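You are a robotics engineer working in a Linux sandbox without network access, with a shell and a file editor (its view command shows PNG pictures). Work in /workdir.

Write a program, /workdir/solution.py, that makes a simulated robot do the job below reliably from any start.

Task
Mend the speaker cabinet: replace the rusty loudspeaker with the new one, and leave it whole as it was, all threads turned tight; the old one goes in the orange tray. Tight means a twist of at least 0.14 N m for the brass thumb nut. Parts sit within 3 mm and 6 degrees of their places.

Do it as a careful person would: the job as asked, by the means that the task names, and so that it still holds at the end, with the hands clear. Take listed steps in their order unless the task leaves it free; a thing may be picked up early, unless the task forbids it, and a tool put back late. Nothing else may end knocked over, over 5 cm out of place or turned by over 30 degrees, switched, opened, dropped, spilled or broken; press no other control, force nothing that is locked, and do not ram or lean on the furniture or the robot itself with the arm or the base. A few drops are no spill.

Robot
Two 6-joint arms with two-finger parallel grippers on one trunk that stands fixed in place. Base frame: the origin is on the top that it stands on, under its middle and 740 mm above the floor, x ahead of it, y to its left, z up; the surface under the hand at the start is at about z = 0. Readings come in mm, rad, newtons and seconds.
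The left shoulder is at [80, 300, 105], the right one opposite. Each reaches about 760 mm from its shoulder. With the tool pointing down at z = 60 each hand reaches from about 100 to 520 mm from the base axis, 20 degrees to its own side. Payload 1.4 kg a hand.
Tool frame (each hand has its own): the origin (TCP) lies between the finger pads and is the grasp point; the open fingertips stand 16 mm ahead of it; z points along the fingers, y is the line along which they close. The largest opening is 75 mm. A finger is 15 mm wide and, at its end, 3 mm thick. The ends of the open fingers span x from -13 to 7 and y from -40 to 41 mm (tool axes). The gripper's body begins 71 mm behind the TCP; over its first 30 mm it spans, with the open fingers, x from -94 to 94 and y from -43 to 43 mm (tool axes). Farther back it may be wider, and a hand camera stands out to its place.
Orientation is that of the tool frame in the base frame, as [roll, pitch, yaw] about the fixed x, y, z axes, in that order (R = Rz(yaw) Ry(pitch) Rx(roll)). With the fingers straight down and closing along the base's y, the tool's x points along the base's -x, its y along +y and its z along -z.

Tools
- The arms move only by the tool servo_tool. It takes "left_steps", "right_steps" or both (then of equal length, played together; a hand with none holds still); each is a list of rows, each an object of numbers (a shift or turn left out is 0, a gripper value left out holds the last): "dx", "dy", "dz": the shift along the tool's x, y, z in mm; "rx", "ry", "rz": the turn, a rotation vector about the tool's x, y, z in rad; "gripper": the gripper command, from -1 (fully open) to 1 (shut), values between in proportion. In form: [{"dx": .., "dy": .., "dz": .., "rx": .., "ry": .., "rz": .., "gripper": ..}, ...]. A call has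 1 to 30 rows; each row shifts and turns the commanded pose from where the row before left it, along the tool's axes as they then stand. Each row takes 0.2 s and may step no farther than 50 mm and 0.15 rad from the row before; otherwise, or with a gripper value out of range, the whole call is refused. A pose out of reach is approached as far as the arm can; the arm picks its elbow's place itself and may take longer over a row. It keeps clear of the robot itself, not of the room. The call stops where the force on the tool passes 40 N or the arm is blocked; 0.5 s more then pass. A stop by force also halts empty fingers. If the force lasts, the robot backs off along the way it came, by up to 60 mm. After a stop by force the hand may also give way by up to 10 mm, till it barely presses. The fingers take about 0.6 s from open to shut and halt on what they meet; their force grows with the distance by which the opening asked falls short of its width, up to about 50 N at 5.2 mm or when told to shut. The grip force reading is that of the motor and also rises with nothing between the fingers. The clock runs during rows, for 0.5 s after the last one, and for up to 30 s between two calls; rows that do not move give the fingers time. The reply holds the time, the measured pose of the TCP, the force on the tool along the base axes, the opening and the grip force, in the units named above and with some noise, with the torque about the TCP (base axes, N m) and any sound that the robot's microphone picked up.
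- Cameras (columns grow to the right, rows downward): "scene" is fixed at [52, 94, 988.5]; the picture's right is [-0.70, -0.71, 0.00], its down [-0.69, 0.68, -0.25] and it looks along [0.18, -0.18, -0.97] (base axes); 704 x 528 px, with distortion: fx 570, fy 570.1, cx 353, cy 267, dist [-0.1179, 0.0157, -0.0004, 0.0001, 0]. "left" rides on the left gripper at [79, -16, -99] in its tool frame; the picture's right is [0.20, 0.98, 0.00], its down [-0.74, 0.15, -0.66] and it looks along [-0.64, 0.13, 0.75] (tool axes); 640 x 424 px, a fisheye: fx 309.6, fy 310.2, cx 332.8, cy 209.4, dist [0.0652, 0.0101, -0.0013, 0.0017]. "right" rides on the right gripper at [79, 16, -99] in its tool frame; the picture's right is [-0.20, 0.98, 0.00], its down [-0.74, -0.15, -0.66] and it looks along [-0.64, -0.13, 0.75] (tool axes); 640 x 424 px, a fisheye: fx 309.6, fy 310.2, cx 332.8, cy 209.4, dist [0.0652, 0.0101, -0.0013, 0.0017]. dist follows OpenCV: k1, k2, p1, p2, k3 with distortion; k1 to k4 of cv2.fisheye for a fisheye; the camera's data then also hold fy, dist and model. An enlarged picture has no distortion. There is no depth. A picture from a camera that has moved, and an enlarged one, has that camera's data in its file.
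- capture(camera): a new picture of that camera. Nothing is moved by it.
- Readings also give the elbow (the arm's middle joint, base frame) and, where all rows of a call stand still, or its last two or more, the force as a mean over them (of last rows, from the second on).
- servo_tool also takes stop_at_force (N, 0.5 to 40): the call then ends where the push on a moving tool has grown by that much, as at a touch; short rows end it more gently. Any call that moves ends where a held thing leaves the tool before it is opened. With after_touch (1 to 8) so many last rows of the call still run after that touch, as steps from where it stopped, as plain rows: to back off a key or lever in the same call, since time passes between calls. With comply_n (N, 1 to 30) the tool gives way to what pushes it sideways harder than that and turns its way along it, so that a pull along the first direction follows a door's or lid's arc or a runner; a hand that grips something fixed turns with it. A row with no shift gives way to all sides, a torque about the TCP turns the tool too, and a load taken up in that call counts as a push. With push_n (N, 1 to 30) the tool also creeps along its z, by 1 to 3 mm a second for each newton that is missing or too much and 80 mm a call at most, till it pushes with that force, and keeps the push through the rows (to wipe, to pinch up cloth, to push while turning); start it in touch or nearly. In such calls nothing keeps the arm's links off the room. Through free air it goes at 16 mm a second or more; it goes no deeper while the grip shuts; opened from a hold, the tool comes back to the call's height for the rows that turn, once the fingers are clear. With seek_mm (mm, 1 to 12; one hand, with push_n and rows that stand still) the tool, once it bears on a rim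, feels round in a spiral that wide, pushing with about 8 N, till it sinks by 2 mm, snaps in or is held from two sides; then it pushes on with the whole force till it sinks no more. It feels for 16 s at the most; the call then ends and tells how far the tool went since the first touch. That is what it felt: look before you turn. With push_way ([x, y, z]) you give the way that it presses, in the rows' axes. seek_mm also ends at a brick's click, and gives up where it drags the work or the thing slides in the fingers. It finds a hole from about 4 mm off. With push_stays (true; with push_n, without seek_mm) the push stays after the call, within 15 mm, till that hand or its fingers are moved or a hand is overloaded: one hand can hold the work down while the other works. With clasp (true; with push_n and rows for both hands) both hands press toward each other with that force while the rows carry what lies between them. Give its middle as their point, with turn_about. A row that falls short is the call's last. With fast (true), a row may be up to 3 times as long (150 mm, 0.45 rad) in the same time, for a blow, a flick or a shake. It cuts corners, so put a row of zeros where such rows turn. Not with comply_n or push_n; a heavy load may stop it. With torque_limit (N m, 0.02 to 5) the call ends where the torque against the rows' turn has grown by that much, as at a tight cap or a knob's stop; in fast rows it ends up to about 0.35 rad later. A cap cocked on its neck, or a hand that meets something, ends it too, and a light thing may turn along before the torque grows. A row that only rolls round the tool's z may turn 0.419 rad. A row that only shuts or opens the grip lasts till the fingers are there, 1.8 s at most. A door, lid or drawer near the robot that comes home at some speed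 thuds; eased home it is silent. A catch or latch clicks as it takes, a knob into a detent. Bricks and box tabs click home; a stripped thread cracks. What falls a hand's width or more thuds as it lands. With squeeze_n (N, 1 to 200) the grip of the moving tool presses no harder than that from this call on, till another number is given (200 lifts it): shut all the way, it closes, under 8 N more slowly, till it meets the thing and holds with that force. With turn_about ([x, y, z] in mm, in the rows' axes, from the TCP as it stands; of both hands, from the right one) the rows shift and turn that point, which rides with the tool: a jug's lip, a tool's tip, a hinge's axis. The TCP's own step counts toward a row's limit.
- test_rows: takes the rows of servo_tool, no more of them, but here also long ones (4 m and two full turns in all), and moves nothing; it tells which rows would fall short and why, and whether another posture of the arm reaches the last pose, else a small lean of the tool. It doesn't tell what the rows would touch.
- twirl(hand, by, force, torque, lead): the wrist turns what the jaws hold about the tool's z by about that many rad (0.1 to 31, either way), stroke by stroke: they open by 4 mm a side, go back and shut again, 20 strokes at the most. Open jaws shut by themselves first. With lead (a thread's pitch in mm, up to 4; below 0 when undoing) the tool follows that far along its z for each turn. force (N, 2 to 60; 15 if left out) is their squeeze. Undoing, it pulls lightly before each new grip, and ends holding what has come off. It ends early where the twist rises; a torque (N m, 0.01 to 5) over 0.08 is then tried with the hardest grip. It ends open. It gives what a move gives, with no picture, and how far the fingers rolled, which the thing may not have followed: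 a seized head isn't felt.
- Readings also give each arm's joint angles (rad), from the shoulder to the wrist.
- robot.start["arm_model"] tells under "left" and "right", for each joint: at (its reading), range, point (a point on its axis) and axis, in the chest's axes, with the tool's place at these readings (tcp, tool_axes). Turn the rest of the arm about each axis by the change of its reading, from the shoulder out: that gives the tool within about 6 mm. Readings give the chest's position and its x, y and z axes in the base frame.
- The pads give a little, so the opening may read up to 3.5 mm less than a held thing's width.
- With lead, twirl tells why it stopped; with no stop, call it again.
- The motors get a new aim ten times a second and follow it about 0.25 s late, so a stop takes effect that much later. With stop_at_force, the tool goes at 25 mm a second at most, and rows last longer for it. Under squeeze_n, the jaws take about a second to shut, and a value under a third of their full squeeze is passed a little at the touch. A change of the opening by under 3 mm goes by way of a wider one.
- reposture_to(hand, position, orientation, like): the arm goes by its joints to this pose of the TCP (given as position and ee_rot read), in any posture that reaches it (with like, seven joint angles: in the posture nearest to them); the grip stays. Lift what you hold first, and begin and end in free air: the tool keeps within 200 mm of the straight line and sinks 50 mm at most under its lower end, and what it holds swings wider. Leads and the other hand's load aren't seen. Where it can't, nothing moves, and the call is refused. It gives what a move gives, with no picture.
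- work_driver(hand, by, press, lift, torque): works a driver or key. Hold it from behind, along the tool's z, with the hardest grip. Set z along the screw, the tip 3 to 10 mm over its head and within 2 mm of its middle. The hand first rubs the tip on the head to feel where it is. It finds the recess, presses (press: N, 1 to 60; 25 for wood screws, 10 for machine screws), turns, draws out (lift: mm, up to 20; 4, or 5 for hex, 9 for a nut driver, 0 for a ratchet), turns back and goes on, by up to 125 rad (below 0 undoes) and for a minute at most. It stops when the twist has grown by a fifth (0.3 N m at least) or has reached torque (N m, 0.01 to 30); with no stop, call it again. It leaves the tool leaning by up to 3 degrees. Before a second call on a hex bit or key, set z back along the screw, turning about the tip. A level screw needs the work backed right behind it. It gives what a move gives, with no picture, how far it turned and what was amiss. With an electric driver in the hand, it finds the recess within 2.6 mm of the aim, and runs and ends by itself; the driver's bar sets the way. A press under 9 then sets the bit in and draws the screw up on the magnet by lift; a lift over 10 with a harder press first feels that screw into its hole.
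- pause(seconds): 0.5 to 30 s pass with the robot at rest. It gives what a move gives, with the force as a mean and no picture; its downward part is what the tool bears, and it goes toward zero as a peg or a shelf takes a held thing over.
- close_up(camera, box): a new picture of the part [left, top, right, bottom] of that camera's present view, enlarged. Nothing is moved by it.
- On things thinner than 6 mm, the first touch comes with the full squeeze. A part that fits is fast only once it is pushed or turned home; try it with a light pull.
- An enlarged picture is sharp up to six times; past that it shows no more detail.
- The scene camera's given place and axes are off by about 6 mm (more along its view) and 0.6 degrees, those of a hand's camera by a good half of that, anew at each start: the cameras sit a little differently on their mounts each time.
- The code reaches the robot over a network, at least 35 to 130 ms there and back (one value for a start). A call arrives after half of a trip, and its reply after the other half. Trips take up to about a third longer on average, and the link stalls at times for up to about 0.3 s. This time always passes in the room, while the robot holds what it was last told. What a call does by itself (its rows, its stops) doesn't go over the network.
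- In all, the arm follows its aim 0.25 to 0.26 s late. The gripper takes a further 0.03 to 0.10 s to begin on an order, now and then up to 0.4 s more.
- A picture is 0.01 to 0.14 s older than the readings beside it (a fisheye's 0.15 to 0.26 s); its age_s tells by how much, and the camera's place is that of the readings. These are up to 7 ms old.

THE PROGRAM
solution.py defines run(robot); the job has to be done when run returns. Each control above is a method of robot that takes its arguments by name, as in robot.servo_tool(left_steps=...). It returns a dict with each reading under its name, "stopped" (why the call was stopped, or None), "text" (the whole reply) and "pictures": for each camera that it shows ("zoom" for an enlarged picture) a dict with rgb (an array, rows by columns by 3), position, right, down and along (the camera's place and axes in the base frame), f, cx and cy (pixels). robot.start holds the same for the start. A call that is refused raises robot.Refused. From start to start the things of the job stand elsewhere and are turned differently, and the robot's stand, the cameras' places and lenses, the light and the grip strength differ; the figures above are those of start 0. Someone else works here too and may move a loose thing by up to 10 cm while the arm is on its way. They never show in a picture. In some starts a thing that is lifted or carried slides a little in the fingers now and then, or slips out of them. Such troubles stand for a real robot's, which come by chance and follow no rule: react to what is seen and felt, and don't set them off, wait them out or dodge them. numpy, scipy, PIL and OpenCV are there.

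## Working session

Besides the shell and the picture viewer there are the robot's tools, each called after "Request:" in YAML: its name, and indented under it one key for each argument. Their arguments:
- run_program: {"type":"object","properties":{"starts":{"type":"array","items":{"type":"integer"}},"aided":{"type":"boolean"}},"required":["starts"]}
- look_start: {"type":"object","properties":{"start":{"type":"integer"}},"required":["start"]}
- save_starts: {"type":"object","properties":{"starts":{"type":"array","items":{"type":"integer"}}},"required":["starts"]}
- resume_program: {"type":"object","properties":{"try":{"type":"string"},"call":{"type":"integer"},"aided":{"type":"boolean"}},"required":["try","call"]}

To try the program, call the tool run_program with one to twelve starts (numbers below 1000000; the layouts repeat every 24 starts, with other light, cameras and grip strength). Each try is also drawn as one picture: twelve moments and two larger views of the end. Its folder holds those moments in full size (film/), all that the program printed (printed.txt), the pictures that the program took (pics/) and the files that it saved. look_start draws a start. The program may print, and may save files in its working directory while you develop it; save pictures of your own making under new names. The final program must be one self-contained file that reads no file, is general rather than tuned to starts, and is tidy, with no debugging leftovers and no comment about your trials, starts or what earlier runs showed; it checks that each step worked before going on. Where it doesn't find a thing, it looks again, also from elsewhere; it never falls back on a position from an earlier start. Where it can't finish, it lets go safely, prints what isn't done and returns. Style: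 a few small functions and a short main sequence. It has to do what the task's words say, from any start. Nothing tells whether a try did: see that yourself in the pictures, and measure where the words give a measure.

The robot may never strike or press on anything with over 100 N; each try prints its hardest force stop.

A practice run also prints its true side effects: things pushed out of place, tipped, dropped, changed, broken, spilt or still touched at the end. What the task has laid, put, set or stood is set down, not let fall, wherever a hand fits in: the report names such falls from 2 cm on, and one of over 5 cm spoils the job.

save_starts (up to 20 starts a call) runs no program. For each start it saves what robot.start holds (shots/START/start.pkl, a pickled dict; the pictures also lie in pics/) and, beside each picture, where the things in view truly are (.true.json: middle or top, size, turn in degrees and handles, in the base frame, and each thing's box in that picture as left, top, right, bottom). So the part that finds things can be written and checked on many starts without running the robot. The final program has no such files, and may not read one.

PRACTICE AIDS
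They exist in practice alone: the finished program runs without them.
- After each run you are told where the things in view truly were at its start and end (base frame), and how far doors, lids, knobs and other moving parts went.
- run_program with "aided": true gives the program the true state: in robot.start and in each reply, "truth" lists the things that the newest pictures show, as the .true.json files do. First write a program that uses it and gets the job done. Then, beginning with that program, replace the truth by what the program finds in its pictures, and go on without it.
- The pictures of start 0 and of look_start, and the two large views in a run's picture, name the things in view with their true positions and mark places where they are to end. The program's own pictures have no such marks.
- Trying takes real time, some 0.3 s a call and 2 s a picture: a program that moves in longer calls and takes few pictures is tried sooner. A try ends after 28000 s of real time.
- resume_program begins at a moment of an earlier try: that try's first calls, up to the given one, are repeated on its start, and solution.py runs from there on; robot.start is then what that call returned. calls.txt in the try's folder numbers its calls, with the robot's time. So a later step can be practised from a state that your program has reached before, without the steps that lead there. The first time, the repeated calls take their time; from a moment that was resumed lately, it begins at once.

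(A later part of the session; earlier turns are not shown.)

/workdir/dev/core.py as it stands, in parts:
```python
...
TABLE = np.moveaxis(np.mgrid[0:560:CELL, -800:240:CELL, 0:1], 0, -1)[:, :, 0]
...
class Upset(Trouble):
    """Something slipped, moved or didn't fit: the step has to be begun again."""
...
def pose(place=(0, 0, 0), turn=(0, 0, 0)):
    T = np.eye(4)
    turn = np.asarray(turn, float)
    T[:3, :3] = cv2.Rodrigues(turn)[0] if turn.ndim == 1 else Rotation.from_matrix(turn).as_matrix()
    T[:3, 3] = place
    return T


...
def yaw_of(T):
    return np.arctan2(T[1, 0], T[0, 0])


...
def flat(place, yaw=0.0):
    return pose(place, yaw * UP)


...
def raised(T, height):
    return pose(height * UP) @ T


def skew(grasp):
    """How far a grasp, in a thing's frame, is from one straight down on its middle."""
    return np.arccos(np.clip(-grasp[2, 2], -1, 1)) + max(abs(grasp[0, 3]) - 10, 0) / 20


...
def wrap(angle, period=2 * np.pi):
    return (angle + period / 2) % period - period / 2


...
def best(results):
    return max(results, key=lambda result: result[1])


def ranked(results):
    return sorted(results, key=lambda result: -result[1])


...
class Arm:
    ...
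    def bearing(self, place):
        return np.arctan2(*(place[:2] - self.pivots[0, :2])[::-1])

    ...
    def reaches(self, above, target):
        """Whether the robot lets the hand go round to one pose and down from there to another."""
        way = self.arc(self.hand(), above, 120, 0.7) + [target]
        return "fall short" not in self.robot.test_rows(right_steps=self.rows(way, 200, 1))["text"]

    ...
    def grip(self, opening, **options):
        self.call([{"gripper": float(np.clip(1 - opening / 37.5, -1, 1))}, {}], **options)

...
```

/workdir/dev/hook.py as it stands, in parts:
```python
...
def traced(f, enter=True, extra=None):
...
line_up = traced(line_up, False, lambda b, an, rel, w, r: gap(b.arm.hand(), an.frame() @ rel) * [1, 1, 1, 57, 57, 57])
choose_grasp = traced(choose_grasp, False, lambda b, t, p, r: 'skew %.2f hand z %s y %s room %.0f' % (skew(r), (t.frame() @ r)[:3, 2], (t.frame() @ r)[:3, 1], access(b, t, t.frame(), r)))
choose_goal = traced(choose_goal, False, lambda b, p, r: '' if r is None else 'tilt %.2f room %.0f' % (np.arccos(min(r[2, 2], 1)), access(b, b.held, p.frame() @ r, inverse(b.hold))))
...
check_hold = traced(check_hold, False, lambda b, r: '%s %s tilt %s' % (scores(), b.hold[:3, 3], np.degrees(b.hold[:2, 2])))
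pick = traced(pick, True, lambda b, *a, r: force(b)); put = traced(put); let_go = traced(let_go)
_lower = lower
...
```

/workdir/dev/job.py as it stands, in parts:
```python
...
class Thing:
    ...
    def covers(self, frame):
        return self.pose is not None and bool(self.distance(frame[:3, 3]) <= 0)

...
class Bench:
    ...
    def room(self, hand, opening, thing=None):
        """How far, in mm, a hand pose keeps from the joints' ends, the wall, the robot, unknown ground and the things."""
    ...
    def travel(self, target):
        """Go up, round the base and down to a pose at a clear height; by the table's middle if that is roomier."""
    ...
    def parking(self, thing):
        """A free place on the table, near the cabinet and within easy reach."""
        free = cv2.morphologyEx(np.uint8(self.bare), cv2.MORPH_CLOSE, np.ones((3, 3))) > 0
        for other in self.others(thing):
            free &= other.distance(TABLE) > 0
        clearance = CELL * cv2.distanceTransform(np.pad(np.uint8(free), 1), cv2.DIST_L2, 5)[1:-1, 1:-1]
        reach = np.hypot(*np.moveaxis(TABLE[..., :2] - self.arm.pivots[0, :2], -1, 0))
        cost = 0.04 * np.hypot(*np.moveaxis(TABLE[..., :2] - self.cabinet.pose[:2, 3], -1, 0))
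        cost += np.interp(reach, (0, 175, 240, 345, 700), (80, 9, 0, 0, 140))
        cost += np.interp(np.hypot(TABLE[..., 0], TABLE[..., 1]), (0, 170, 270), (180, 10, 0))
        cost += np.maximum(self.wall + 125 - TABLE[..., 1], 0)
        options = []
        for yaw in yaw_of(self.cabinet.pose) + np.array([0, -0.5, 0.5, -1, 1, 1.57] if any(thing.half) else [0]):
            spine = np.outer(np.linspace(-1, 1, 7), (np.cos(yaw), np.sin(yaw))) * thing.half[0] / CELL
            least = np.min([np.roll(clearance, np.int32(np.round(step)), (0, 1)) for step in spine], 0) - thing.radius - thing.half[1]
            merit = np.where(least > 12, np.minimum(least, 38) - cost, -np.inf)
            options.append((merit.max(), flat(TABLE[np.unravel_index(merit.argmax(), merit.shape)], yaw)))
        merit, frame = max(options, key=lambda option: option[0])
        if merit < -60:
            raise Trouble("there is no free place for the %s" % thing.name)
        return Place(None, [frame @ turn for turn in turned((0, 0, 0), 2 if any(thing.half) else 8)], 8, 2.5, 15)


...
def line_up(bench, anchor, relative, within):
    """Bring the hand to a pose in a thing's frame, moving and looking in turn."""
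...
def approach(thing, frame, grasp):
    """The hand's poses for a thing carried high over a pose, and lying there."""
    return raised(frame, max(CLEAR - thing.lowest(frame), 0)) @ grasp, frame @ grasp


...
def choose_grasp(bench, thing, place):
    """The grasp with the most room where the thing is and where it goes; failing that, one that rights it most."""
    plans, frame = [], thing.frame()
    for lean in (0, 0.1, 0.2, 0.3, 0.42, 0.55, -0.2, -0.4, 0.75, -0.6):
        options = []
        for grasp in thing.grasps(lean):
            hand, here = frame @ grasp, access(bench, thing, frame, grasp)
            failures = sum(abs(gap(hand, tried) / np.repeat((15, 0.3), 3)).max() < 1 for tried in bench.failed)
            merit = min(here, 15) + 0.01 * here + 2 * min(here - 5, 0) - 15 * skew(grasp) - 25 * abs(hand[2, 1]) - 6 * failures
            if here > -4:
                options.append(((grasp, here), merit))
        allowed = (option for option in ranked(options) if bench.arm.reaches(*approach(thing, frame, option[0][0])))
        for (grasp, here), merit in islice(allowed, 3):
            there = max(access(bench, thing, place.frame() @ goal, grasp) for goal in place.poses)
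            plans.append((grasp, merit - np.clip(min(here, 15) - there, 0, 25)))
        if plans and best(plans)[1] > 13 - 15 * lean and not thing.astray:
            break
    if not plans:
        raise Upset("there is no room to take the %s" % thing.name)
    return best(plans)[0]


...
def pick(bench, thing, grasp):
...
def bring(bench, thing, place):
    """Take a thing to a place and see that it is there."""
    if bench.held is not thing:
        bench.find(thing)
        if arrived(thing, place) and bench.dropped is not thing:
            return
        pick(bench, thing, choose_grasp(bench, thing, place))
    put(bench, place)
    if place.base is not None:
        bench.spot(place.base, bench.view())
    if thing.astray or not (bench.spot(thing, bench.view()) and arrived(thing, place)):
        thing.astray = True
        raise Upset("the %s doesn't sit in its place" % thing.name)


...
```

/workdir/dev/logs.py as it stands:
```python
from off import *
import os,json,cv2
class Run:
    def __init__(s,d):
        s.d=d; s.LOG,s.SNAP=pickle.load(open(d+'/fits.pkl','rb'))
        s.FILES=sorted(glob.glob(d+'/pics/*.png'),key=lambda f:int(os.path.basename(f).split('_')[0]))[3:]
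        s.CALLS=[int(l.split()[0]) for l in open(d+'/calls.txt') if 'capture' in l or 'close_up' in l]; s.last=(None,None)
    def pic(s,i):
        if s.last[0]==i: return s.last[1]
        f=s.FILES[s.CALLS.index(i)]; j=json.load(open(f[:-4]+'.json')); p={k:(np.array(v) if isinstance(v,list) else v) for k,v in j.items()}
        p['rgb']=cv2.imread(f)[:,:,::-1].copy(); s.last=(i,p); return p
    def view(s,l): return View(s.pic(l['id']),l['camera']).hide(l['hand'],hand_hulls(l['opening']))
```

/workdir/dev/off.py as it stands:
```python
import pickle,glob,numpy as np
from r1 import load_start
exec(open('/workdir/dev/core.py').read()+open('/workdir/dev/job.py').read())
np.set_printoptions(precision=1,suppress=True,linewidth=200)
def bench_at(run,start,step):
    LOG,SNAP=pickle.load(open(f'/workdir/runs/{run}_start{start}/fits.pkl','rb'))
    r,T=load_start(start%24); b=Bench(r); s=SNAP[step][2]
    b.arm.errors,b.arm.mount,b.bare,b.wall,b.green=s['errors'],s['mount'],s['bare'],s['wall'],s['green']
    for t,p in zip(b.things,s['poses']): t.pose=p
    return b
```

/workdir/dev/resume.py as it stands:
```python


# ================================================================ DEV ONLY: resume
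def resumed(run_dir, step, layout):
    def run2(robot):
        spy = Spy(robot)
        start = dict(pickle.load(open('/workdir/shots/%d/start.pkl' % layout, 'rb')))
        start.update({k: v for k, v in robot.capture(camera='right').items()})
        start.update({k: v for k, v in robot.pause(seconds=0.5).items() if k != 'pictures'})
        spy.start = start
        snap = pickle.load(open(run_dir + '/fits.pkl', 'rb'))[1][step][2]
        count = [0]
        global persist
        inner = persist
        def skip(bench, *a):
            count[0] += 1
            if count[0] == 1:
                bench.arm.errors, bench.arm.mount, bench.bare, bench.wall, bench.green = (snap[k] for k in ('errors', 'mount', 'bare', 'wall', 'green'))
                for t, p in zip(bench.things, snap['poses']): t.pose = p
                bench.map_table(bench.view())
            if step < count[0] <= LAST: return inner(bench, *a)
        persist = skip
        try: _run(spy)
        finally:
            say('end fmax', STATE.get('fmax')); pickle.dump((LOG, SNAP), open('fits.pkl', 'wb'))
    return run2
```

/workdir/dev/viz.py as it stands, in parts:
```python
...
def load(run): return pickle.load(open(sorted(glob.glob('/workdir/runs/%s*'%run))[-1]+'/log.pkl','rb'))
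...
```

Request:
resume_program:
  try: "032_start115"
  call: 492

```text
start 115: the program ran to its end; ended at 685 s after 362 calls; force stops 0; side effects: none; picture: runs/035_start115/film.png
truly, at the start (base frame, mm): speaker cabinet middle [273.0, -292.0, 36.0], turned -93.0 degrees; new loudspeaker middle [152.0, -484.0, 19.0], turned -124.0 degrees; clamp bar middle [273.0, -292.0, 53.0], turned -93.0 degrees; brass thumb nut middle [276.0, -232.0, 64.0], turned -93.0 degrees; brass thumb nut middle [269.0, -352.0, 64.0], turned -93.0 degrees; rusty loudspeaker middle [273.0, -292.0, 30.0], turned -93.0 degrees; orange tray top [285.0, -103.0, 4.0], turned -90.0 degrees; valve radio chassis middle [300.0, 320.0, 44.0], turned -90.0 degrees; loudspeaker leaflet middle [534.0, -340.0, 133.0], turned -78.0 degrees; purple coil middle [412.0, 100.0, 36.0], turned -80.0 degrees; fuse plug middle [348.0, 100.0, 23.0], turned -90.0 degrees; green coil middle [476.0, 100.0, 36.0], turned -65.0 degrees; valve chassis leaflet middle [634.0, 320.0, 133.0], turned -90.0 degrees; dial bulb middle [284.0, 100.0, 27.0], turned -90.0 degrees; orange tray middle [285.0, -103.0, 13.0], turned -90.0 degrees; coil block middle [350.0, 65.0, 10.0], turned -90.0 degrees
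truly, at the end (base frame, mm): speaker cabinet middle [274.0, -292.0, 36.0], turned -94.0 degrees; new loudspeaker middle [275.0, -293.0, 30.0], turned -154.0 degrees; clamp bar middle [71.0, -162.0, 5.0], turned -90.0 degrees; brass thumb nut middle [261.0, -446.0, 7.0], turned 56.0 degrees; brass thumb nut middle [323.0, -450.0, 7.0], turned 56.0 degrees; rusty loudspeaker middle [284.0, -103.0, 23.0], turned -135.0 degrees; orange tray top [285.0, -103.0, 4.0], turned -90.0 degrees; valve radio chassis middle [300.0, 320.0, 44.0], turned -90.0 degrees; orange tray middle [285.0, -103.0, 13.0], turned -90.0 degrees; purple coil middle [412.0, 100.0, 36.0], turned -80.0 degrees; fuse plug middle [348.0, 100.0, 23.0], turned -90.0 degrees; green coil middle [476.0, 100.0, 36.0], turned -65.0 degrees; valve chassis leaflet middle [634.0, 320.0, 133.0], turned -90.0 degrees; dial bulb middle [284.0, 100.0, 27.0], turned -90.0 degrees; coil block middle [350.0, 65.0, 10.0], turned -90.0 degrees; brown fluted knob middle [220.0, 100.0, 30.0], turned -90.0 degrees
```

```bash
cd /workdir; grep " | " runs/035_start115/trace.txt | cut -c13-
```

```text
 0 -50 -111.0 H--67/-17 | H--39/-18 | H--19/-19 | H--20/-20 | H--16/-16 | H- -5/ -5 | H-  1/  1
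 0 -25 -136.0 H--52/-18 | H--28/-19 | H--19/-19 | HL-13/-13 | H-  1/  1 | H- 10/ -7 | -- -9/-23
 0 0 -161.0 H--41/-16 | H--20/-14 | H- -7/ -7 | H-  2/  2 | H- 11/-12 | H-  3/-32 | ---21/-47
 0 25 -186.0 H--31/ -0 | H--14/ -0 | H-  1/  1 | H-  6/-13 | H- 21/-36 | --  3/-49 | ---21/-50
 0 50 -211.0 H--24/  0 | H--11/  3 | H-  4/-11 | -- 19/-29 | -- 19/-47 | --  3/-43 | ---21/-31
 -0.4 -50 -111.0 H--63/  0 | H--35/ 18 | HL  3/ 17 | HL 18/ 18 | HL 20/ 20 | HL  9/  9 | HL 12/ 12
 -0.4 -25 -136.0 HL-49/  0 | HL-25/ 19 | HL  8/ 25 | HL 25/ 25 | HL 25/ 25 | HL 20/ 20 | H- 10/ 10
 -0.4 0 -161.0 HL-39/  0 | HL-18/ 19 | HL 10/ 25 | HL 25/ 25 | HL 23/ 13 | H- 13/ -1 | H- -2/-10
 -0.4 25 -186.0 HL-30/  0 | HL-13/ 19 | HL 10/ 25 | H- 25/  8 | H- 21/-10 | H-  3/-20 | H- -4/-21
 -0.4 50 -211.0 H--24/  1 | H--11/ 19 | H-  7/  3 | H- 23/-16 | H- 18/-30 | H-  3/-28 | H- -9/-16
 0.4 -50 -111.0 ---56/-31 | H--30/-30 | H--32/-32 | H--26/-26 | HL-20/-20 | HL -0/ -0 | H- 17/ 17
 0.4 -25 -136.0 H--44/-21 | H--21/-20 | H--22/-22 | HL-35/-35 | HL-20/-21 | H- 12/  7 | H- -2/ -6
 0.4 0 -161.0 H--33/-23 | H--30/-30 | H--45/-45 | H--41/-41 | H- -4/ -5 | H-  2/-17 | H- -8/-25
 0.4 25 -186.0 ---29/-29 | H--32/-32 | H--43/-43 | H--21/-21 | H- 17/-25 | H-  2/-35 | ---17/-30
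 0.4 50 -211.0 H--21/-21 | ---28/-28 | ---23/-23 | --  4/-30 | --  9/-44 | -- -3/-32 | ---15/-25
 -0.8 -50 -111.0 HL-44/  0 | HL-19/ 14 | HL 14/ 24 | HL 24/ 24 | HL 24/ 24 | HL 12/ 12 | HL -1/ -1
 -0.8 -25 -136.0 HL-35/  0 | HL-13/ 14 | HL 16/ 24 | HL 24/ 24 | HL 24/ 24 | HL 24/ 24 | HL 22/ 22
 -0.8 0 -161.0 HL-28/  0 | HL -9/ 14 | HL 16/ 24 | HL 24/ 24 | HL 24/ 24 | H- 24/ 24 | H- 20/ 20
 -0.8 25 -186.0 H--22/  0 | H- -7/ 15 | H- 13/ 24 | H- 24/ 24 | H- 23/ 18 | H-  8/  8 | H- -5/ -5
 -0.8 50 -211.0 H--19/  0 | -- -7/ 15 | --  8/ 13 | -- 16/  2 | --  5/  0 | -- -6/-15 | ---16/-30
 0.8 -50 -111.0 ---35/-35 | ---34/-34 | ---36/-36 | H--30/-30 | HL-43/-43 | HL -4/ -4 | HL 23/ 23
 0.8 -25 -136.0 ---47/-47 | ---44/-44 | ---35/-35 | H--25/-25 | HL-26/-26 | H- 10/ 10 | H- 23/ 23
 0.8 0 -161.0 ---27/-26 | ---36/-36 | ---43/-43 | H--18/-18 | H- -1/ -1 | H- 21/ 18 | H- 20/ 20
 0.8 25 -186.0 ---14/-14 | ---23/-23 | H--34/-34 | H- -3/ -3 | H- 17/ -0 | H-  5/  5 | H- -5/ -5
 0.8 50 -211.0 ---13/ -3 | ---10/-10 | -- -8/-10 | -- 10/-18 | --  0/-11 | -- -9/-20 | ---17/-28
```

```bash
cd /workdir/dev; cat o9.py; cat > o22.py <<'E'
from off import *
for run,starts in (('030',range(100,112)),('032',range(112,124))):
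  for s in starts:
    b=bench_at(run,s,1); out=[]
    for t in (*b.nuts,b.bar):
        P=b.parking(t); t.pose=P.poses[0]; p=t.pose[:2,3]
        be=b.arm.bearing(t.pose[:,3])
        out.append('%s r%3.0f o%3.0f'%(p.round(),np.hypot(*(p-b.arm.pivots[0,:2])),np.hypot(*p)))
    print(s%24,b.cabinet.pose[:2,3].round(),'wall',b.wall,*out,'rel yaw %.0f'%np.degrees(wrap(yaw_of(t.pose)-be,np.pi)),sep=' | ')
E
python3 o22.py
```

```text
from logs import *
import time,re
seen=set()
for d in sorted(glob.glob('/workdir/runs/02[345]_start*'),reverse=True):
    s=int(d.split('start')[-1])
    if s in seen: continue
    run=d.split('/')[-1][:3]
    try: SN=pickle.load(open(d+'/fits.pkl','rb'))[1]; snap=SN[1][2] if run!='025' else pickle.load(open(d+'/drops.pkl','rb'))[0]['snap']
    except Exception as e: continue
    seen.add(s); r,T=load_start(s); b=Bench(r); b.arm.errors,b.arm.mount,b.bare,b.wall,b.green=snap['errors'],snap['mount'],snap['bare'],snap['wall'],snap['green']
    for t,p in zip(b.things,snap['poses']): t.pose=p
    known=np.any([b.bare]+[t.distance(TABLE)<10 for t in b.others()],0); b.unknown=CELL*cv2.distanceTransform(np.uint8(~known),cv2.DIST_L2,5)
    C=b.cabinet.frame(); out=[]; t0=time.time()
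    for n,x in zip(b.nuts,STUDS): n.pose=C@flat((x,0,THREAD_END))
    def plan(t,P):
        g=choose_grasp(b,t,P); h=t.frame()@g; a=access(b,t,t.frame(),g); U=b.unknown; b.unknown=U*0; a0=access(b,t,t.frame(),g); b.unknown=U
        b.held,b.hold=t,inverse(g); goal,room=choose_goal(b,P); b.held=None; t.pose=P.frame()@goal
        out.append('%s %d/%.2f %d%s %d'%(t.name.split()[0][:3],np.degrees(wrap(yaw_of(h)-np.pi-b.arm.bearing(h[:,3]))),skew(g),a,'U' if a0>a+.5 else '',room))
    for t in (*b.nuts,b.bar): plan(t,b.parking(t))
    plan(b.rusty,Place(b.tray, turned(TRAY_FLOOR * UP, 8), 10, 2.5, 14)); plan(b.new,Place(b.cabinet, turned(FLOOR * UP, 6), 9, 0.8, 2.5)); plan(b.bar,Place(b.cabinet, turned(BAR_SEAT * UP, 1), 24.5, 0.6, 2.5))
    for n,x in zip(b.nuts,STUDS): plan(n,stud(b,x))
    print(s,' | '.join(out),round(time.time()-t0),flush=True)
4 | [ 410. -122.] | wall | -440.0 | [ 284. -124.] r285 o310 | [284. -64.] r325 o291 | [ 404. -276.] r345 o489 | rel yaw -4
5 | [ 364. -400.] | wall | -696.0 | [ 252. -460.] r250 o525 | [ 264. -516.] r297 o580 | [ 296. -260.] r240 o394 | rel yaw 4
6 | [ 236. -112.] | wall | -440.0 | [ 384. -184.] r344 o426 | [ 360. -240.] r306 o433 | [ 244. -304.] r184 o390 | rel yaw 43
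7 | [ 254. -363.] | wall | -692.0 | [ 384. -332.] r326 o508 | [ 380. -272.] r321 o467 | [ 108. -536.] r241 o547 | rel yaw -27
8 | [ 386. -306.] | wall | -640.0 | [ 364. -460.] r344 o587 | [ 304. -452.] r288 o545 | [ 244. -456.] r241 o517 | rel yaw -29
9 | [ 314. -351.] | wall | -676.0 | [ 212. -488.] r242 o532 | [ 248. -536.] r302 o591 | [ 164. -520.] r243 o545 | rel yaw 12
10 | [ 321. -363.] | wall | -692.0 | [ 308. -520.] r332 o604 | [ 196. -484.] r229 o522 | [ 128. -532.] r242 o547 | rel yaw -18
11 | [ 367. -338.] | wall | -640.0 | [ 332. -488.] r331 o590 | [ 268. -476.] r273 o546 | [ 252. -284.] r193 o380 | rel yaw 75
12 | [ 280. -359.] | wall | -688.0 | [ 192. -516.] r253 o551 | [ 136. -528.] r240 o545 | [  80. -540.] r241 o546 | rel yaw -6
13 | [ 310. -300.] | wall | -640.0 | [ 364. -460.] r344 o587 | [ 192. -500.] r240 o536 | [ 136. -512.] r225 o530 | rel yaw -22
14 | [ 241. -103.] | wall | -444.0 | [ 296. -256.] r240 o391 | [ 388. -196.] r344 o435 | [ 364. -316.] r304 o482 | rel yaw -82
15 | [ 254. -155.] | wall | -444.0 | [ 356. -244.] r301 o432 | [ 336. -300.] r276 o450 | [152. -76.] r242 o170 | rel yaw -3
16 | [ 210. -117.] | wall | -444.0 | [ 352. -120.] r343 o372 | [ 296. -256.] r240 o391 | [ 396. -180.] r357 o435 | rel yaw 28
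17 | [ 315. -315.] | wall | -640.0 | [ 348. -472.] r335 o586 | [ 368. -152.] r342 o398 | [ 136. -512.] r225 o530 | rel yaw -13
18 | [ 346. -203.] | wall | -544.0 | [ 236. -132.] r244 o270 | [ 308. -352.] r253 o468 | [ 384. -384.] r335 o543 | rel yaw 36
19 | [ 273. -291.] | wall | -640.0 | [ 264. -448.] r252 o520 | [ 324. -452.] r305 o556 | [ 316. -508.] r330 o598 | rel yaw 36
20 | [ 332. -191.] | wall | -544.0 | [ 332. -348.] r276 o481 | [ 392. -344.] r335 o522 | [ 284. -388.] r241 o481 | rel yaw -10
21 | [305. -99.] | wall | -440.0 | [ 304. -256.] r248 o397 | [ 400. -240.] r345 o466 | [180. -92.] r240 o202 | rel yaw 34
22 | [ 265. -359.] | wall | -644.0 | [ 336. -216.] r289 o399 | [ 392. -228.] r340 o453 | [  92. -516.] r218 o524 | rel yaw -21
23 | [ 314. -101.] | wall | -444.0 | [ 344. -252.] r288 o426 | [ 400. -264.] r342 o479 | [188. -96.] r241 o211 | rel yaw 39
0 | [ 289. -104.] | wall | -444.0 | [ 312. -256.] r256 o404 | [ 368. -244.] r313 o442 | [156. -80.] r240 o175 | rel yaw 36
1 | [ 326. -348.] | wall | -684.0 | [ 324. -516.] r341 o609 | [ 260. -512.] r291 o574 | [ 204. -492.] r240 o533 | rel yaw -34
2 | [ 234. -351.] | wall | -688.0 | [ 376. -356.] r321 o518 | [ 372. -416.] r333 o558 | [ 388. -228.] r336 o450 | rel yaw 71
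3 | [ 247. -111.] | wall | -440.0 | [ 320. -260.] r263 o412 | [ 392. -220.] r341 o450 | [ 404. -284.] r344 o494 | rel yaw 34
```

```bash
cd /workdir; for s in 100 102 110 111; do grep -h "parking" runs/030_start$s/trace.txt | sed 's/.*parking//' | tr '\n' ' '; echo; done; for s in 112 117 119 120 123; do grep -h "parking" runs/032_start$s/trace.txt | sed 's/.*parking//' | head -3 | tr '\n' ' '; echo; done
```

```text
 nut = Place[ 284.  -124.     0.   -91.8]   nut = Place[288.  -64.    0.  -91.3]   bar = Place[ 400.  -276.     0.    -0.5]   bar = Place[ 400.  -276.     0.    -0.7]  
 nut = Place[ 112.  -128.     0.   -81.3]   nut = Place[ 260.  -264.     0.   -81.2]   bar = Place[ 384.  -184.     0.   -80.9]  
 nut = Place[ 116.  -128.     0.   -85.4]   nut = Place[ 276.  -256.     0.   -86.4]   bar = Place[ 384.  -184.     0.   -85.1]  
 nut = Place[ 144.   -96.     0.  -118.1]   nut = Place[ 356.  -244.     0.  -118.1]   bar = Place[ 388.  -312.     0.  -173.7]  
 nut = Place[ 352.  -120.     0.   -75.8]   nut = Place[ 264. -264.    0.  -76.]   bar = Place[ 372.  -196.     0.  -132.9]  
 nut = Place[ 180.  -100.     0.   -88.3]   nut = Place[ 184.  -160.     0.   -87.8]   bar = Place[ 248.  -256.     0.     4.3]  
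 nut = Place[ 192.  -124.     0.   -83.6]   nut = Place[184.  -64.    0.  -83.5]   bar = Place[ 132.  -108.     0.   -82.9]  
 nut = Place[ 168.  -132.     0.   -77.8]   nut = Place[156.  -76.    0.  -79.3]   bar = Place[ 348.  -248.     0.    12.8]  
 nut = Place[ 124. -136.    0.  -87.]   nut = Place[ 320.  -264.     0.   -87.3]   bar = Place[ 388.  -196.     0.   -86.3]  
```

```bash
cd /workdir/dev; python3 - <<'E'
s=open('job.py').read()
a=s.index("        reach = np.hypot(*np.moveaxis(TABLE"); b=s.index("        options = []\n        for yaw in yaw_of(self.cabinet.pose)")
s=s[:a]+'''        reach, post, way = (np.linalg.norm(TABLE[..., :2] - place, axis=-1) for place in (self.arm.pivots[0, :2], 0, self.cabinet.pose[:2, 3]))
        cost = 0.04 * way + 0.4 * np.maximum(abs(reach - 260) - 85, 0) + np.maximum(170 - post, 0)
        cost += np.maximum(self.wall + 125 - TABLE[..., 1], 0)
        cost += 0.12 * any(thing.half) * (np.maximum(240 - reach, 0) + np.maximum(270 - post, 0))
'''+s[b:]
s=s.replace('''    if not plans:
        raise Upset("there is no room to take the %s" % thing.name)
    return best(plans)[0]
''','''    return best(plans)[0] if plans else None


def swivel(bench, bar):
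    """Turn a bar that can't be taken as it lies, by shutting the fingers on it at an angle."""
    arm, frame = bench.arm, bar.frame()
    grasps = [flat(grasp[:3, 3], turn) @ pose(turn=grasp[:3, :3])
              for turn in (-0.55, 0.55) for lean in (0, -0.3, 0.3) for grasp in bar.grasps(lean)]
    options = [(grasp, min(bench.room(hand, 55, bar) for hand in approach(bar, frame, grasp)) - 5 * skew(grasp)) for grasp in grasps]
    grasp = next((grasp for grasp, room in ranked(options) if room > 0 and arm.reaches(*approach(bar, frame, grasp))), None)
    if grasp is not None:
        arm.grip(55)
        bench.travel(frame @ grasp)
        line_up(bench, bar, raised(grasp, 18), 2)
        line_up(bench, bar, grasp, 2)
        arm.grip(0, squeeze_n=20)
        arm.grip(40)
''')
s=s.replace('''        pick(bench, thing, choose_grasp(bench, thing, place))
''','''        grasp = choose_grasp(bench, thing, place)
        if grasp is None:
            if thing is bench.bar and not bench.cabinet.covers(thing.pose):
                swivel(bench, thing)
            raise Upset("there is no room to take the %s" % thing.name)
        pick(bench, thing, grasp)
''')
open('job.py','w').write(s)
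s=open('hook.py').read()
s=s.replace("lambda b, t, p, r: 'skew","lambda b, t, p, r: '' if r is None else 'skew").replace("pick = traced(pick,","swivel = traced(swivel); pick = traced(pick,")
open('hook.py','w').write(s)
E
python3 o22.py | cut -d'|' -f1,5- ; cat > /tmp/r.py <<'E'
LAST = 7
run = resumed('/workdir/runs/032_start115', 6, 19)
E
./mk core.py job.py hook.py resume.py /tmp/r.py
```

```text
4 | [ 284. -124.] r285 o310 | [284. -64.] r325 o291 | [ 404. -276.] r345 o489 | rel yaw -4
5 | [ 244. -428.] r224 o493 | [ 256. -484.] r269 o548 | [ 296. -260.] r240 o394 | rel yaw 4
6 | [ 112. -128.] r180 o170 | [ 260. -264.] r203 o371 | [ 384. -184.] r344 o426 | rel yaw 79
7 | [ 384. -332.] r326 o508 | [ 148. -452.] r176 o476 | [ 396. -212.] r347 o449 | rel yaw 88
8 | [ 264. -288.] r204 o391 | [ 272. -228.] r224 o355 | [ 364. -460.] r344 o587 | rel yaw 20
9 | [ 196. -412.] r176 o456 | [ 208. -472.] r227 o516 | [ 176. -520.] r249 o549 | rel yaw 38
10 | [ 196. -412.] r176 o456 | [ 308. -520.] r332 o604 | [ 140. -528.] r242 o546 | rel yaw -49
11 | [ 244. -324.] r186 o406 | [ 252. -264.] r195 o365 | [ 336. -488.] r334 o592 | rel yaw 24
12 | [ 152. -452.] r178 o477 | [ 192. -516.] r253 o551 | [ 128. -532.] r242 o547 | rel yaw 11
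13 | [ 364. -460.] r344 o587 | [ 184. -424.] r175 o462 | [ 164. -512.] r236 o538 | rel yaw 0
14 | [ 116. -128.] r181 o173 | [ 276. -256.] r220 o376 | [ 388. -196.] r344 o435 | rel yaw 49
15 | [144. -96.] r221 o173 | [ 356. -244.] r301 o432 | [ 388. -312.] r328 o498 | rel yaw 9
16 | [ 352. -120.] r343 o372 | [ 264. -264.] r207 o373 | [ 380. -188.] r339 o424 | rel yaw 28
17 | [ 200. -408.] r177 o454 | [ 348. -472.] r335 o586 | [ 136. -512.] r225 o530 | rel yaw -13
18 | [ 228. -168.] r214 o283 | [ 216. -224.] r174 o311 | [ 344. -360.] r290 o498 | rel yaw 0
19 | [ 264. -448.] r252 o520 | [ 324. -452.] r305 o556 | [ 316. -508.] r330 o598 | rel yaw 36
20 | [ 208. -192.] r183 o283 | [ 204. -132.] r221 o243 | [ 332. -344.] r276 o478 | rel yaw 11
21 | [ 180. -100.] r233 o206 | [ 184. -160.] r187 o244 | [ 312. -248.] r257 o399 | rel yaw -8
22 | [ 336. -216.] r289 o399 | [ 124. -464.] r176 o480 | [  68. -520.] r220 o524 | rel yaw 14
23 | [ 192. -124.] r220 o229 | [184. -64.] r267 o195 | [ 392. -284.] r332 o484 | rel yaw -29
0 | [ 168. -132.] r200 o214 | [156. -76.] r243 o174 | [ 344. -248.] r289 o424 | rel yaw 2
1 | [ 204. -400.] r175 o449 | [ 208. -464.] r221 o508 | [ 260. -516.] r294 o578 | rel yaw 50
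2 | [ 376. -356.] r321 o518 | [ 372. -416.] r333 o558 | [ 388. -228.] r336 o450 | rel yaw 71
3 | [ 124. -136.] r176 o184 | [ 320. -260.] r263 o412 | [ 396. -228.] r344 o457 | rel yaw 53
```

Request:
resume_program:
  try: "032_start115"
  call: 492

```text
start 115: the program ran to its end; ended at 767 s after 135 calls; force stops 0; side effects: none; picture: runs/036_start115/film.png
truly, at the start (base frame, mm): speaker cabinet middle [273.0, -292.0, 36.0], turned -93.0 degrees; new loudspeaker middle [152.0, -484.0, 19.0], turned -124.0 degrees; clamp bar middle [273.0, -292.0, 53.0], turned -93.0 degrees; brass thumb nut middle [276.0, -232.0, 64.0], turned -93.0 degrees; brass thumb nut middle [269.0, -352.0, 64.0], turned -93.0 degrees; rusty loudspeaker middle [273.0, -292.0, 30.0], turned -93.0 degrees; orange tray top [285.0, -103.0, 4.0], turned -90.0 degrees; valve radio chassis middle [300.0, 320.0, 44.0], turned -90.0 degrees; loudspeaker leaflet middle [534.0, -340.0, 133.0], turned -78.0 degrees; purple coil middle [412.0, 100.0, 36.0], turned -80.0 degrees; fuse plug middle [348.0, 100.0, 23.0], turned -90.0 degrees; green coil middle [476.0, 100.0, 36.0], turned -65.0 degrees; valve chassis leaflet middle [634.0, 320.0, 133.0], turned -90.0 degrees; dial bulb middle [284.0, 100.0, 27.0], turned -90.0 degrees; orange tray middle [285.0, -103.0, 13.0], turned -90.0 degrees; coil block middle [350.0, 65.0, 10.0], turned -90.0 degrees
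truly, at the end (base frame, mm): speaker cabinet middle [274.0, -292.0, 36.0], turned -94.0 degrees; new loudspeaker middle [274.0, -293.0, 30.0], turned -154.0 degrees; clamp bar middle [274.0, -293.0, 54.0], turned -93.0 degrees; brass thumb nut middle [261.0, -446.0, 7.0], turned 56.0 degrees; brass thumb nut middle [323.0, -450.0, 7.0], turned 56.0 degrees; rusty loudspeaker middle [284.0, -103.0, 23.0], turned -135.0 degrees; orange tray top [285.0, -103.0, 4.0], turned -90.0 degrees; valve radio chassis middle [300.0, 320.0, 44.0], turned -90.0 degrees; orange tray middle [285.0, -103.0, 13.0], turned -90.0 degrees; purple coil middle [412.0, 100.0, 36.0], turned -80.0 degrees; fuse plug middle [348.0, 100.0, 23.0], turned -90.0 degrees; green coil middle [476.0, 100.0, 36.0], turned -65.0 degrees; valve chassis leaflet middle [634.0, 320.0, 133.0], turned -90.0 degrees; dial bulb middle [284.0, 100.0, 27.0], turned -90.0 degrees; coil block middle [350.0, 65.0, 10.0], turned -90.0 degrees; brown fluted knob middle [220.0, 100.0, 30.0], turned -90.0 degrees
Starting over: there is no room to take the clamp bar
Starting over: the clamp bar doesn't show in the fingers
Starting over: the clamp bar doesn't show in the fingers
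```

```bash
cd /workdir; grep -v " ? " runs/036_start115/trace.txt | cut -c1-200 | head -70
```

```text
 633.9    1  ===== bring bar Place[ 0.   0.  49.3  0. ]
 633.9    1  > find bar
 637.0    4   < travel [ 155.3 -153.1  115.  -122.9] = None [-0.58  0.11 -0.88] 
 637.0    5   < spot bar  150 =  [0.0, 0.0, 0.77, 0.39, 0.34, 0.37, 0.54, 0.39, 0.39, 0.35] [  71.6 -160.1   -0.3  -90.6] 
 640.0    6   < travel [  71.6 -160.1  115.   -94.7] = None [ 0.61 -1.78  0.5 ] 
 640.0    7   < spot bar  150 =  [0.79, 0.75] [  71.6 -161.5    0.8  -90.6] 
 640.0   14  < choose_grasp bar Place[ 0.   0.  49.3  0. ] = None 
 640.0   14  > swivel bar
 646.0   17   < travel [  71.6 -158.1   17.8 -122.1] = None [-0.61 -0.25  0.39] 
 649.2   19    < spot bar  =  [0.72, 0.72] [  70.5 -161.4    0.9  -90.5] 
 649.2   19   < line_up bar [ -3.4   0.   35.  -31.5] 2 = None [-0.22  0.93 -1.52  0.06  0.03  0.03]
 650.7   21    < spot bar  =  [0.82, 0.82] [  70.8 -161.1    0.3  -90.5] 
 650.7   21   < line_up bar [ -3.4   0.   17.  -31.5] 2 = None [-0.06  0.15 -0.61  0.07  0.03  0.06]
 655.4   23  > find bar
 661.1   26   < travel [  70.8 -161.1  115.   -94.4] = None [ 2.09  0.45 -1.95] 
 661.1   27   < spot bar  150 =  [0.04, 0.04, 0.79, 0.7, 0.35, 0.28, 0.52, 0.47, 0.42, 0.39] [  66.2 -164.3    0.8 -121. ] 
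 661.1   35  < choose_grasp bar Place[ 0.   0.  49.3  0. ] = [ 0.  -0.  17.5 -0. ] skew 0.00 hand z [ 0.  0. -1.] y [-0.86  0.51  0.  ] room 20
 661.1   35  > pick bar [ 0.  -0.  17.5 -0. ]
 668.8   37   < travel [  66.2 -164.3   18.3 -121. ] = None [-0.64  1.01  0.02] 
 668.8   38   < spot bar  =  [0.78, 0.78] [  66.7 -164.1   -0.2 -121.3] 
 672.3   40    < spot bar  =  [0.84, 0.84] [  66.9 -162.9   -0.2 -121.2] 
 672.3   40   < line_up bar [ 0.  -0.  33.5 -0. ] 2 = None [ 0.47  1.35 -0.12  0.39  0.    0.16]
 673.7   42    < spot bar  =  [0.79, 0.79] [  67.6 -162.3   -0.4 -121.3] 
 674.6   44    < spot bar  =  [0.79, 0.8] [  67.1 -162.5   -0.1 -121.1] 
 674.6   44   < line_up bar [ 0.  -0.  17.5 -0. ] 1 = None [ 0.51  0.54  0.99  0.15 -0.2   0.39]
 679.6   47  < pick bar [ 0.  -0.  17.5 -0. ] = None F [-0.9, 0.2, -6.1] Mz -0.07 w 19.2 
 679.6   47  > put Place[ 0.   0.  49.3  0. ]
 681.4   49   < check_hold =  [0.14, 0.15, 0.16, 0.2, 0.09, 0.19, 0.16, 0.08, 0.23] [-0.8   0.   16.51] tilt [0.23 0.09]
 681.4   50   < choose_goal Place[ 0.   0.  49.3  0. ] = [ 0.   0.  49.3  0. ] tilt 0.00 room 9
 688.5   51   < travel [ 274.6 -292.3   66.   -94.1] = None [ -2.68  -0.62 -10.79] 
 688.5   52   < spot cabinet  =  [0.85, 0.75] [ 274.4 -295.4    0.   -94. ] 
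 688.5   53   < check_hold =  [0.15, 0.13, 0.14, 0.17, 0.11, 0.16, 0.12, 0.12, 0.33] [-0.8   0.   16.51] tilt [0.23 0.09]
 688.5   53  ! put the clamp bar doesn't show in the fingers
 688.5   53  > put Place[ 0.   0.  49.3  0. ]
 689.7   55   < check_hold =  [0.14, 0.1, 0.15, 0.17, 0.08, 0.18, 0.16, 0.09, 0.28] [-0.8   0.   16.51] tilt [0.23 0.09]
 689.7   56   < choose_goal Place[ 0.   0.  49.3  0. ] = [ 0.   0.  49.3  0. ] tilt 0.00 room 8
 691.3   57   < travel [ 274.4 -296.1   65.9  -94.4] = None [-3.63 -3.56 -2.57] 
 691.3   58   < spot cabinet  =  [0.89, 0.89] [ 273.6 -296.3   -0.2  -94.1] 
 691.3   59   < check_hold =  [0.11, 0.12, 0.13, 0.17, 0.12, 0.18, 0.12, 0.13, 0.16] [-0.8   0.   16.51] tilt [0.23 0.09]
 691.3   59  ! put the clamp bar doesn't show in the fingers
 691.3   59  < parking bar = Place[ 316.  -508.     0.    -4.1] 
 691.3   59  > put Place[ 316.  -508.     0.    -4.1]
 692.5   61   < check_hold =  [0.1, 0.13, 0.14, 0.19, 0.11, 0.18, 0.1, 0.13, 0.18] [-0.8   0.   16.51] tilt [0.23 0.09]
 692.5   62   < choose_goal Place[ 316.  -508.     0.    -4.1] = [ 316.  -508.     0.   175.9] tilt 0.00 room 24
 696.7   63   < travel [ 315.3 -508.    16.5  175.5] = None [  0.18  17.13 -25.12] 
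 696.7   65   < check_hold =  [0.16, 0.07, 0.12, 0.16, 0.14, 0.1, 0.13, 0.04, 0.84] [-3.51  0.39 17.93] tilt [28.03  0.11]
 709.7   73   lower [ 1.5 -0.5 10.3]-0.3 [-0.3 -0.6  8.2]-0.1 [-0.6 -0.   6.2]2.3 [-4.2  1.4  4.8]2.4 [-4.6  1.5  2.4]3.6 [-4.5  1.4 -0. ]4.4 [-3.4  0.2 -1.5]10.9
 709.7   73   > let_go
 716.1   81  < spot bar  =  [0.79, 0.78] [ 311.4 -508.    -0.4  176.7] 
 716.1   81  > find bar
 721.6   84   < travel [ 311.4 -508.   115.  -173.8] = None [ 0.29  0.8  -0.83] 
 721.6   85   < spot bar  150 =  [0.82, 0.82] [ 309.9 -508.5    2.2  176.4] 
 721.6   88  < choose_grasp bar Place[ 0.   0.  49.3  0. ] = [ 0.  -0.  17.5 -0. ] skew 0.00 hand z [ 0. -0. -1.] y [0.06 1.   0.  ] room 25
 721.6   88  > pick bar [ 0.  -0.  17.5 -0. ]
 725.6   90   < travel [ 309.9 -508.5   19.7  176.4] = None [-0.74 -0.6  -0.51] 
 725.6   91   < spot bar  =  [0.83, 0.83] [ 311.6 -508.    -0.1  176.6] 
 729.0   93    < spot bar  =  [0.83, 0.83] [ 312.1 -508.9   -0.4  176.4] 
 729.0   93   < line_up bar [ 0.  -0.  33.5 -0. ] 2 = None [ 1.48 -0.02 -0.54 -0.4  -0.35  0.19]
 730.5   95    < spot bar  =  [0.84, 0.84] [ 312.7 -508.9   -0.7  176.6] 
 731.4   97    < spot bar  =  [0.79, 0.79] [ 312.5 -508.9   -0.5  176.6] 
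 731.4   97   < line_up bar [ 0.  -0.  17.5 -0. ] 1 = None [ 0.29 -0.1   0.95  0.01 -0.15  0.08]
 736.4  100  < pick bar [ 0.  -0.  17.5 -0. ] = None F [0.3, -0.7, -1.9] Mz -0.02 w 19.2 
 736.4  100  > put Place[ 0.   0.  49.3  0. ]
 738.2  102   < check_hold =  [0.71] [-0.23 -0.19 15.73] tilt [ 0.03 -0.02]
 738.2  103   < choose_goal Place[ 0.   0.  49.3  0. ] = [ 0.   0.  49.3  0. ] tilt 0.00 room 9
 741.9  104   < travel [ 273.4 -296.5   64.8  -94.2] = None [-1.7  -0.23 -1.24] 
 741.9  105   < spot cabinet  =  [0.89, 0.85] [ 275.1 -293.3    0.   -93.9] 
 741.9  106   < check_hold =  [0.71] [-0.12 -0.06 15.08] tilt [-0.31 -0.03]
 743.1  108    < spot cabinet  =  [0.88, 0.88] [ 274.8 -292.3   -0.9  -93.6] 
 744.0  110    < spot cabinet  =  [0.9, 0.9] [ 275.9 -291.8   -0.2  -93.7] 
```

```bash
cd /workdir/dev; python3 - <<'E'
import glob,cv2,numpy as np,os
F=sorted(glob.glob('/workdir/runs/036_start115/pics/*.png'),key=lambda f:int(os.path.basename(f).split('_')[0]))
print([os.path.basename(f) for f in F][:40])
E
sed -n 40,70p ../runs/036_start115/calls.txt | tr '\n' ';'; grep -n "\* " ../runs/036_start115/trace.txt | cut -c1-200
```

```text
['544_right.png', '545_right.png', '547_right.png', '551_right.png', '553_right.png', '565_right.png', '567_right.png', '573_right.png', '585_right.png', '587_right.png', '589_right.png', '591_right.png', '596_zoom.png', '599_right.png', '600_zoom.png', '602_zoom.png', '605_right.png', '606_zoom.png', '608_zoom.png', '611_right.png', '612_zoom.png', '629_right.png', '633_right.png', '639_right.png', '641_right.png', '643_right.png', '645_right.png', '650_zoom.png', '654_right.png', '655_zoom.png', '657_right.png', '659_right.png', '661_right.png', '663_right.png', '673_right.png', '679_right.png', '680_right.png']
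40 53.9 s capture;41 57.5 s servo_tool;42 57.6 s capture;43 59.1 s servo_tool;44 60.1 s servo_tool;45 62.1 s servo_tool;46 62.2 s capture;47 64.8 s servo_tool;48 64.9 s capture;49 65.8 s servo_tool;50 66.8 s servo_tool;51 69.2 s servo_tool;52 69.3 s capture;53 71.9 s servo_tool;54 72.0 s capture;55 75.7 s servo_tool;56 75.8 s capture;57 78.5 s servo_tool;58 78.6 s capture;59 79.5 s servo_tool;60 80.5 s servo_tool;61 82.8 s servo_tool;62 82.8 s capture;63 84.3 s servo_tool;64 87.7 s servo_tool;65 88.5 s servo_tool;66 88.5 s capture;67 89.8 s servo_tool;68 89.9 s capture;69 90.8 s servo_tool;70 92.0 s servo_tool;
```

View /workdir/runs/036_start115/film.png

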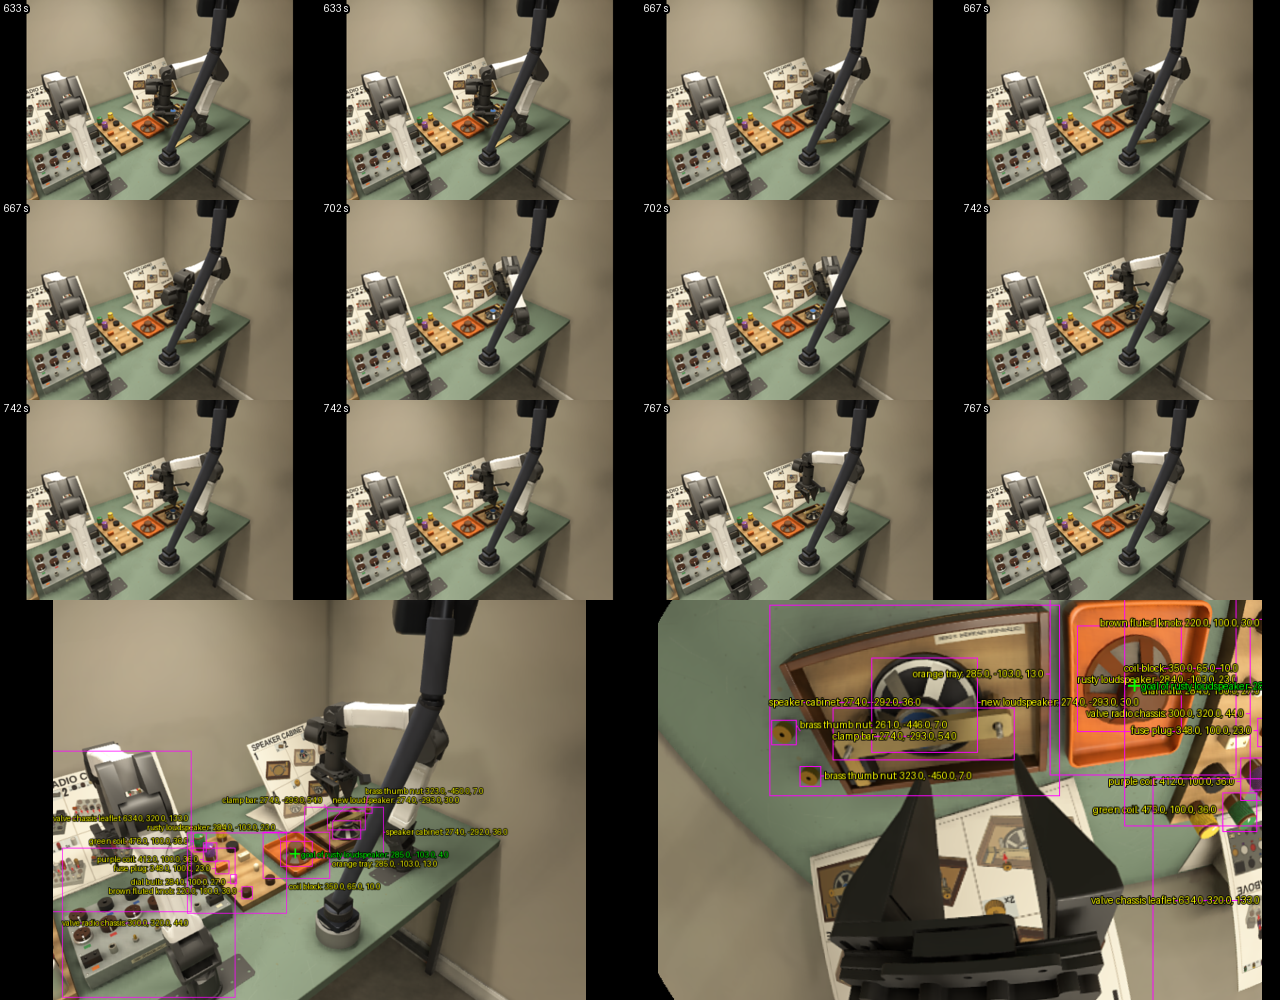

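```bash
cd /workdir/dev; python3 - <<'E'
import glob,cv2,numpy as np,os,pickle
from off import *
LOG,SNAP=pickle.load(open('/workdir/runs/036_start115/fits.pkl','rb'))
seen={}
for l in LOG: seen[l['id']]=l['hand']
for i,h in seen.items():
    if 44<=i<=66: print(i,h[:3,3],h[:3,2].round(2),np.degrees(yaw_of(h)).round())
ims=[cv2.resize(cv2.imread('/workdir/runs/036_start115/pics/%s.png'%n),(480,320)) for n in('591_right','596_zoom','599_right','605_right','611_right','612_zoom')]
cv2.imwrite('/workdir/v/b.png',np.vstack([np.hstack(ims[:3]),np.hstack(ims[3:])]))
E
tail -95 ../runs/036_start115/calls.txt | head -25 | tr '\n' ';'
```

```text
44 [  66.6 -163.    16.4] [-0. -0. -1.] -121.0
49 [  66.1 -145.7   98.7] [-0.   0.1 -1. ] -122.0
52 [ 277.3 -291.7  111.3] [ 0.  0. -1.] -94.0
53 [ 277.3 -291.7  111.3] [ 0.  0. -1.] -94.0
55 [ 277.4 -291.7  111.3] [ 0.  0. -1.] -94.0
58 [ 278.  -292.6  103.1] [ 0.  0. -1.] -94.0
59 [ 278.  -292.6  103.1] [ 0.  0. -1.] -94.0
61 [ 278.  -292.5  102.8] [ 0.  0. -1.] -94.0
65 [ 315.1 -525.1  125.6] [-0.  -0.1 -1. ] 177.0
533 672.3 s servo_tool;534 672.4 s capture;535 673.7 s servo_tool;536 673.8 s capture;537 674.6 s servo_tool;538 674.7 s capture;539 676.4 s servo_tool;540 677.6 s servo_tool;541 679.6 s servo_tool;542 681.4 s servo_tool;543 681.5 s close_up;544 681.8 s test_rows;545 688.5 s servo_tool;546 688.5 s capture;547 688.7 s close_up;548 689.7 s servo_tool;549 689.8 s close_up;550 690.1 s test_rows;551 691.3 s servo_tool;552 691.4 s capture;553 691.6 s close_up;554 692.5 s servo_tool;555 692.6 s close_up;556 693.0 s test_rows;557 696.7 s servo_tool;
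```

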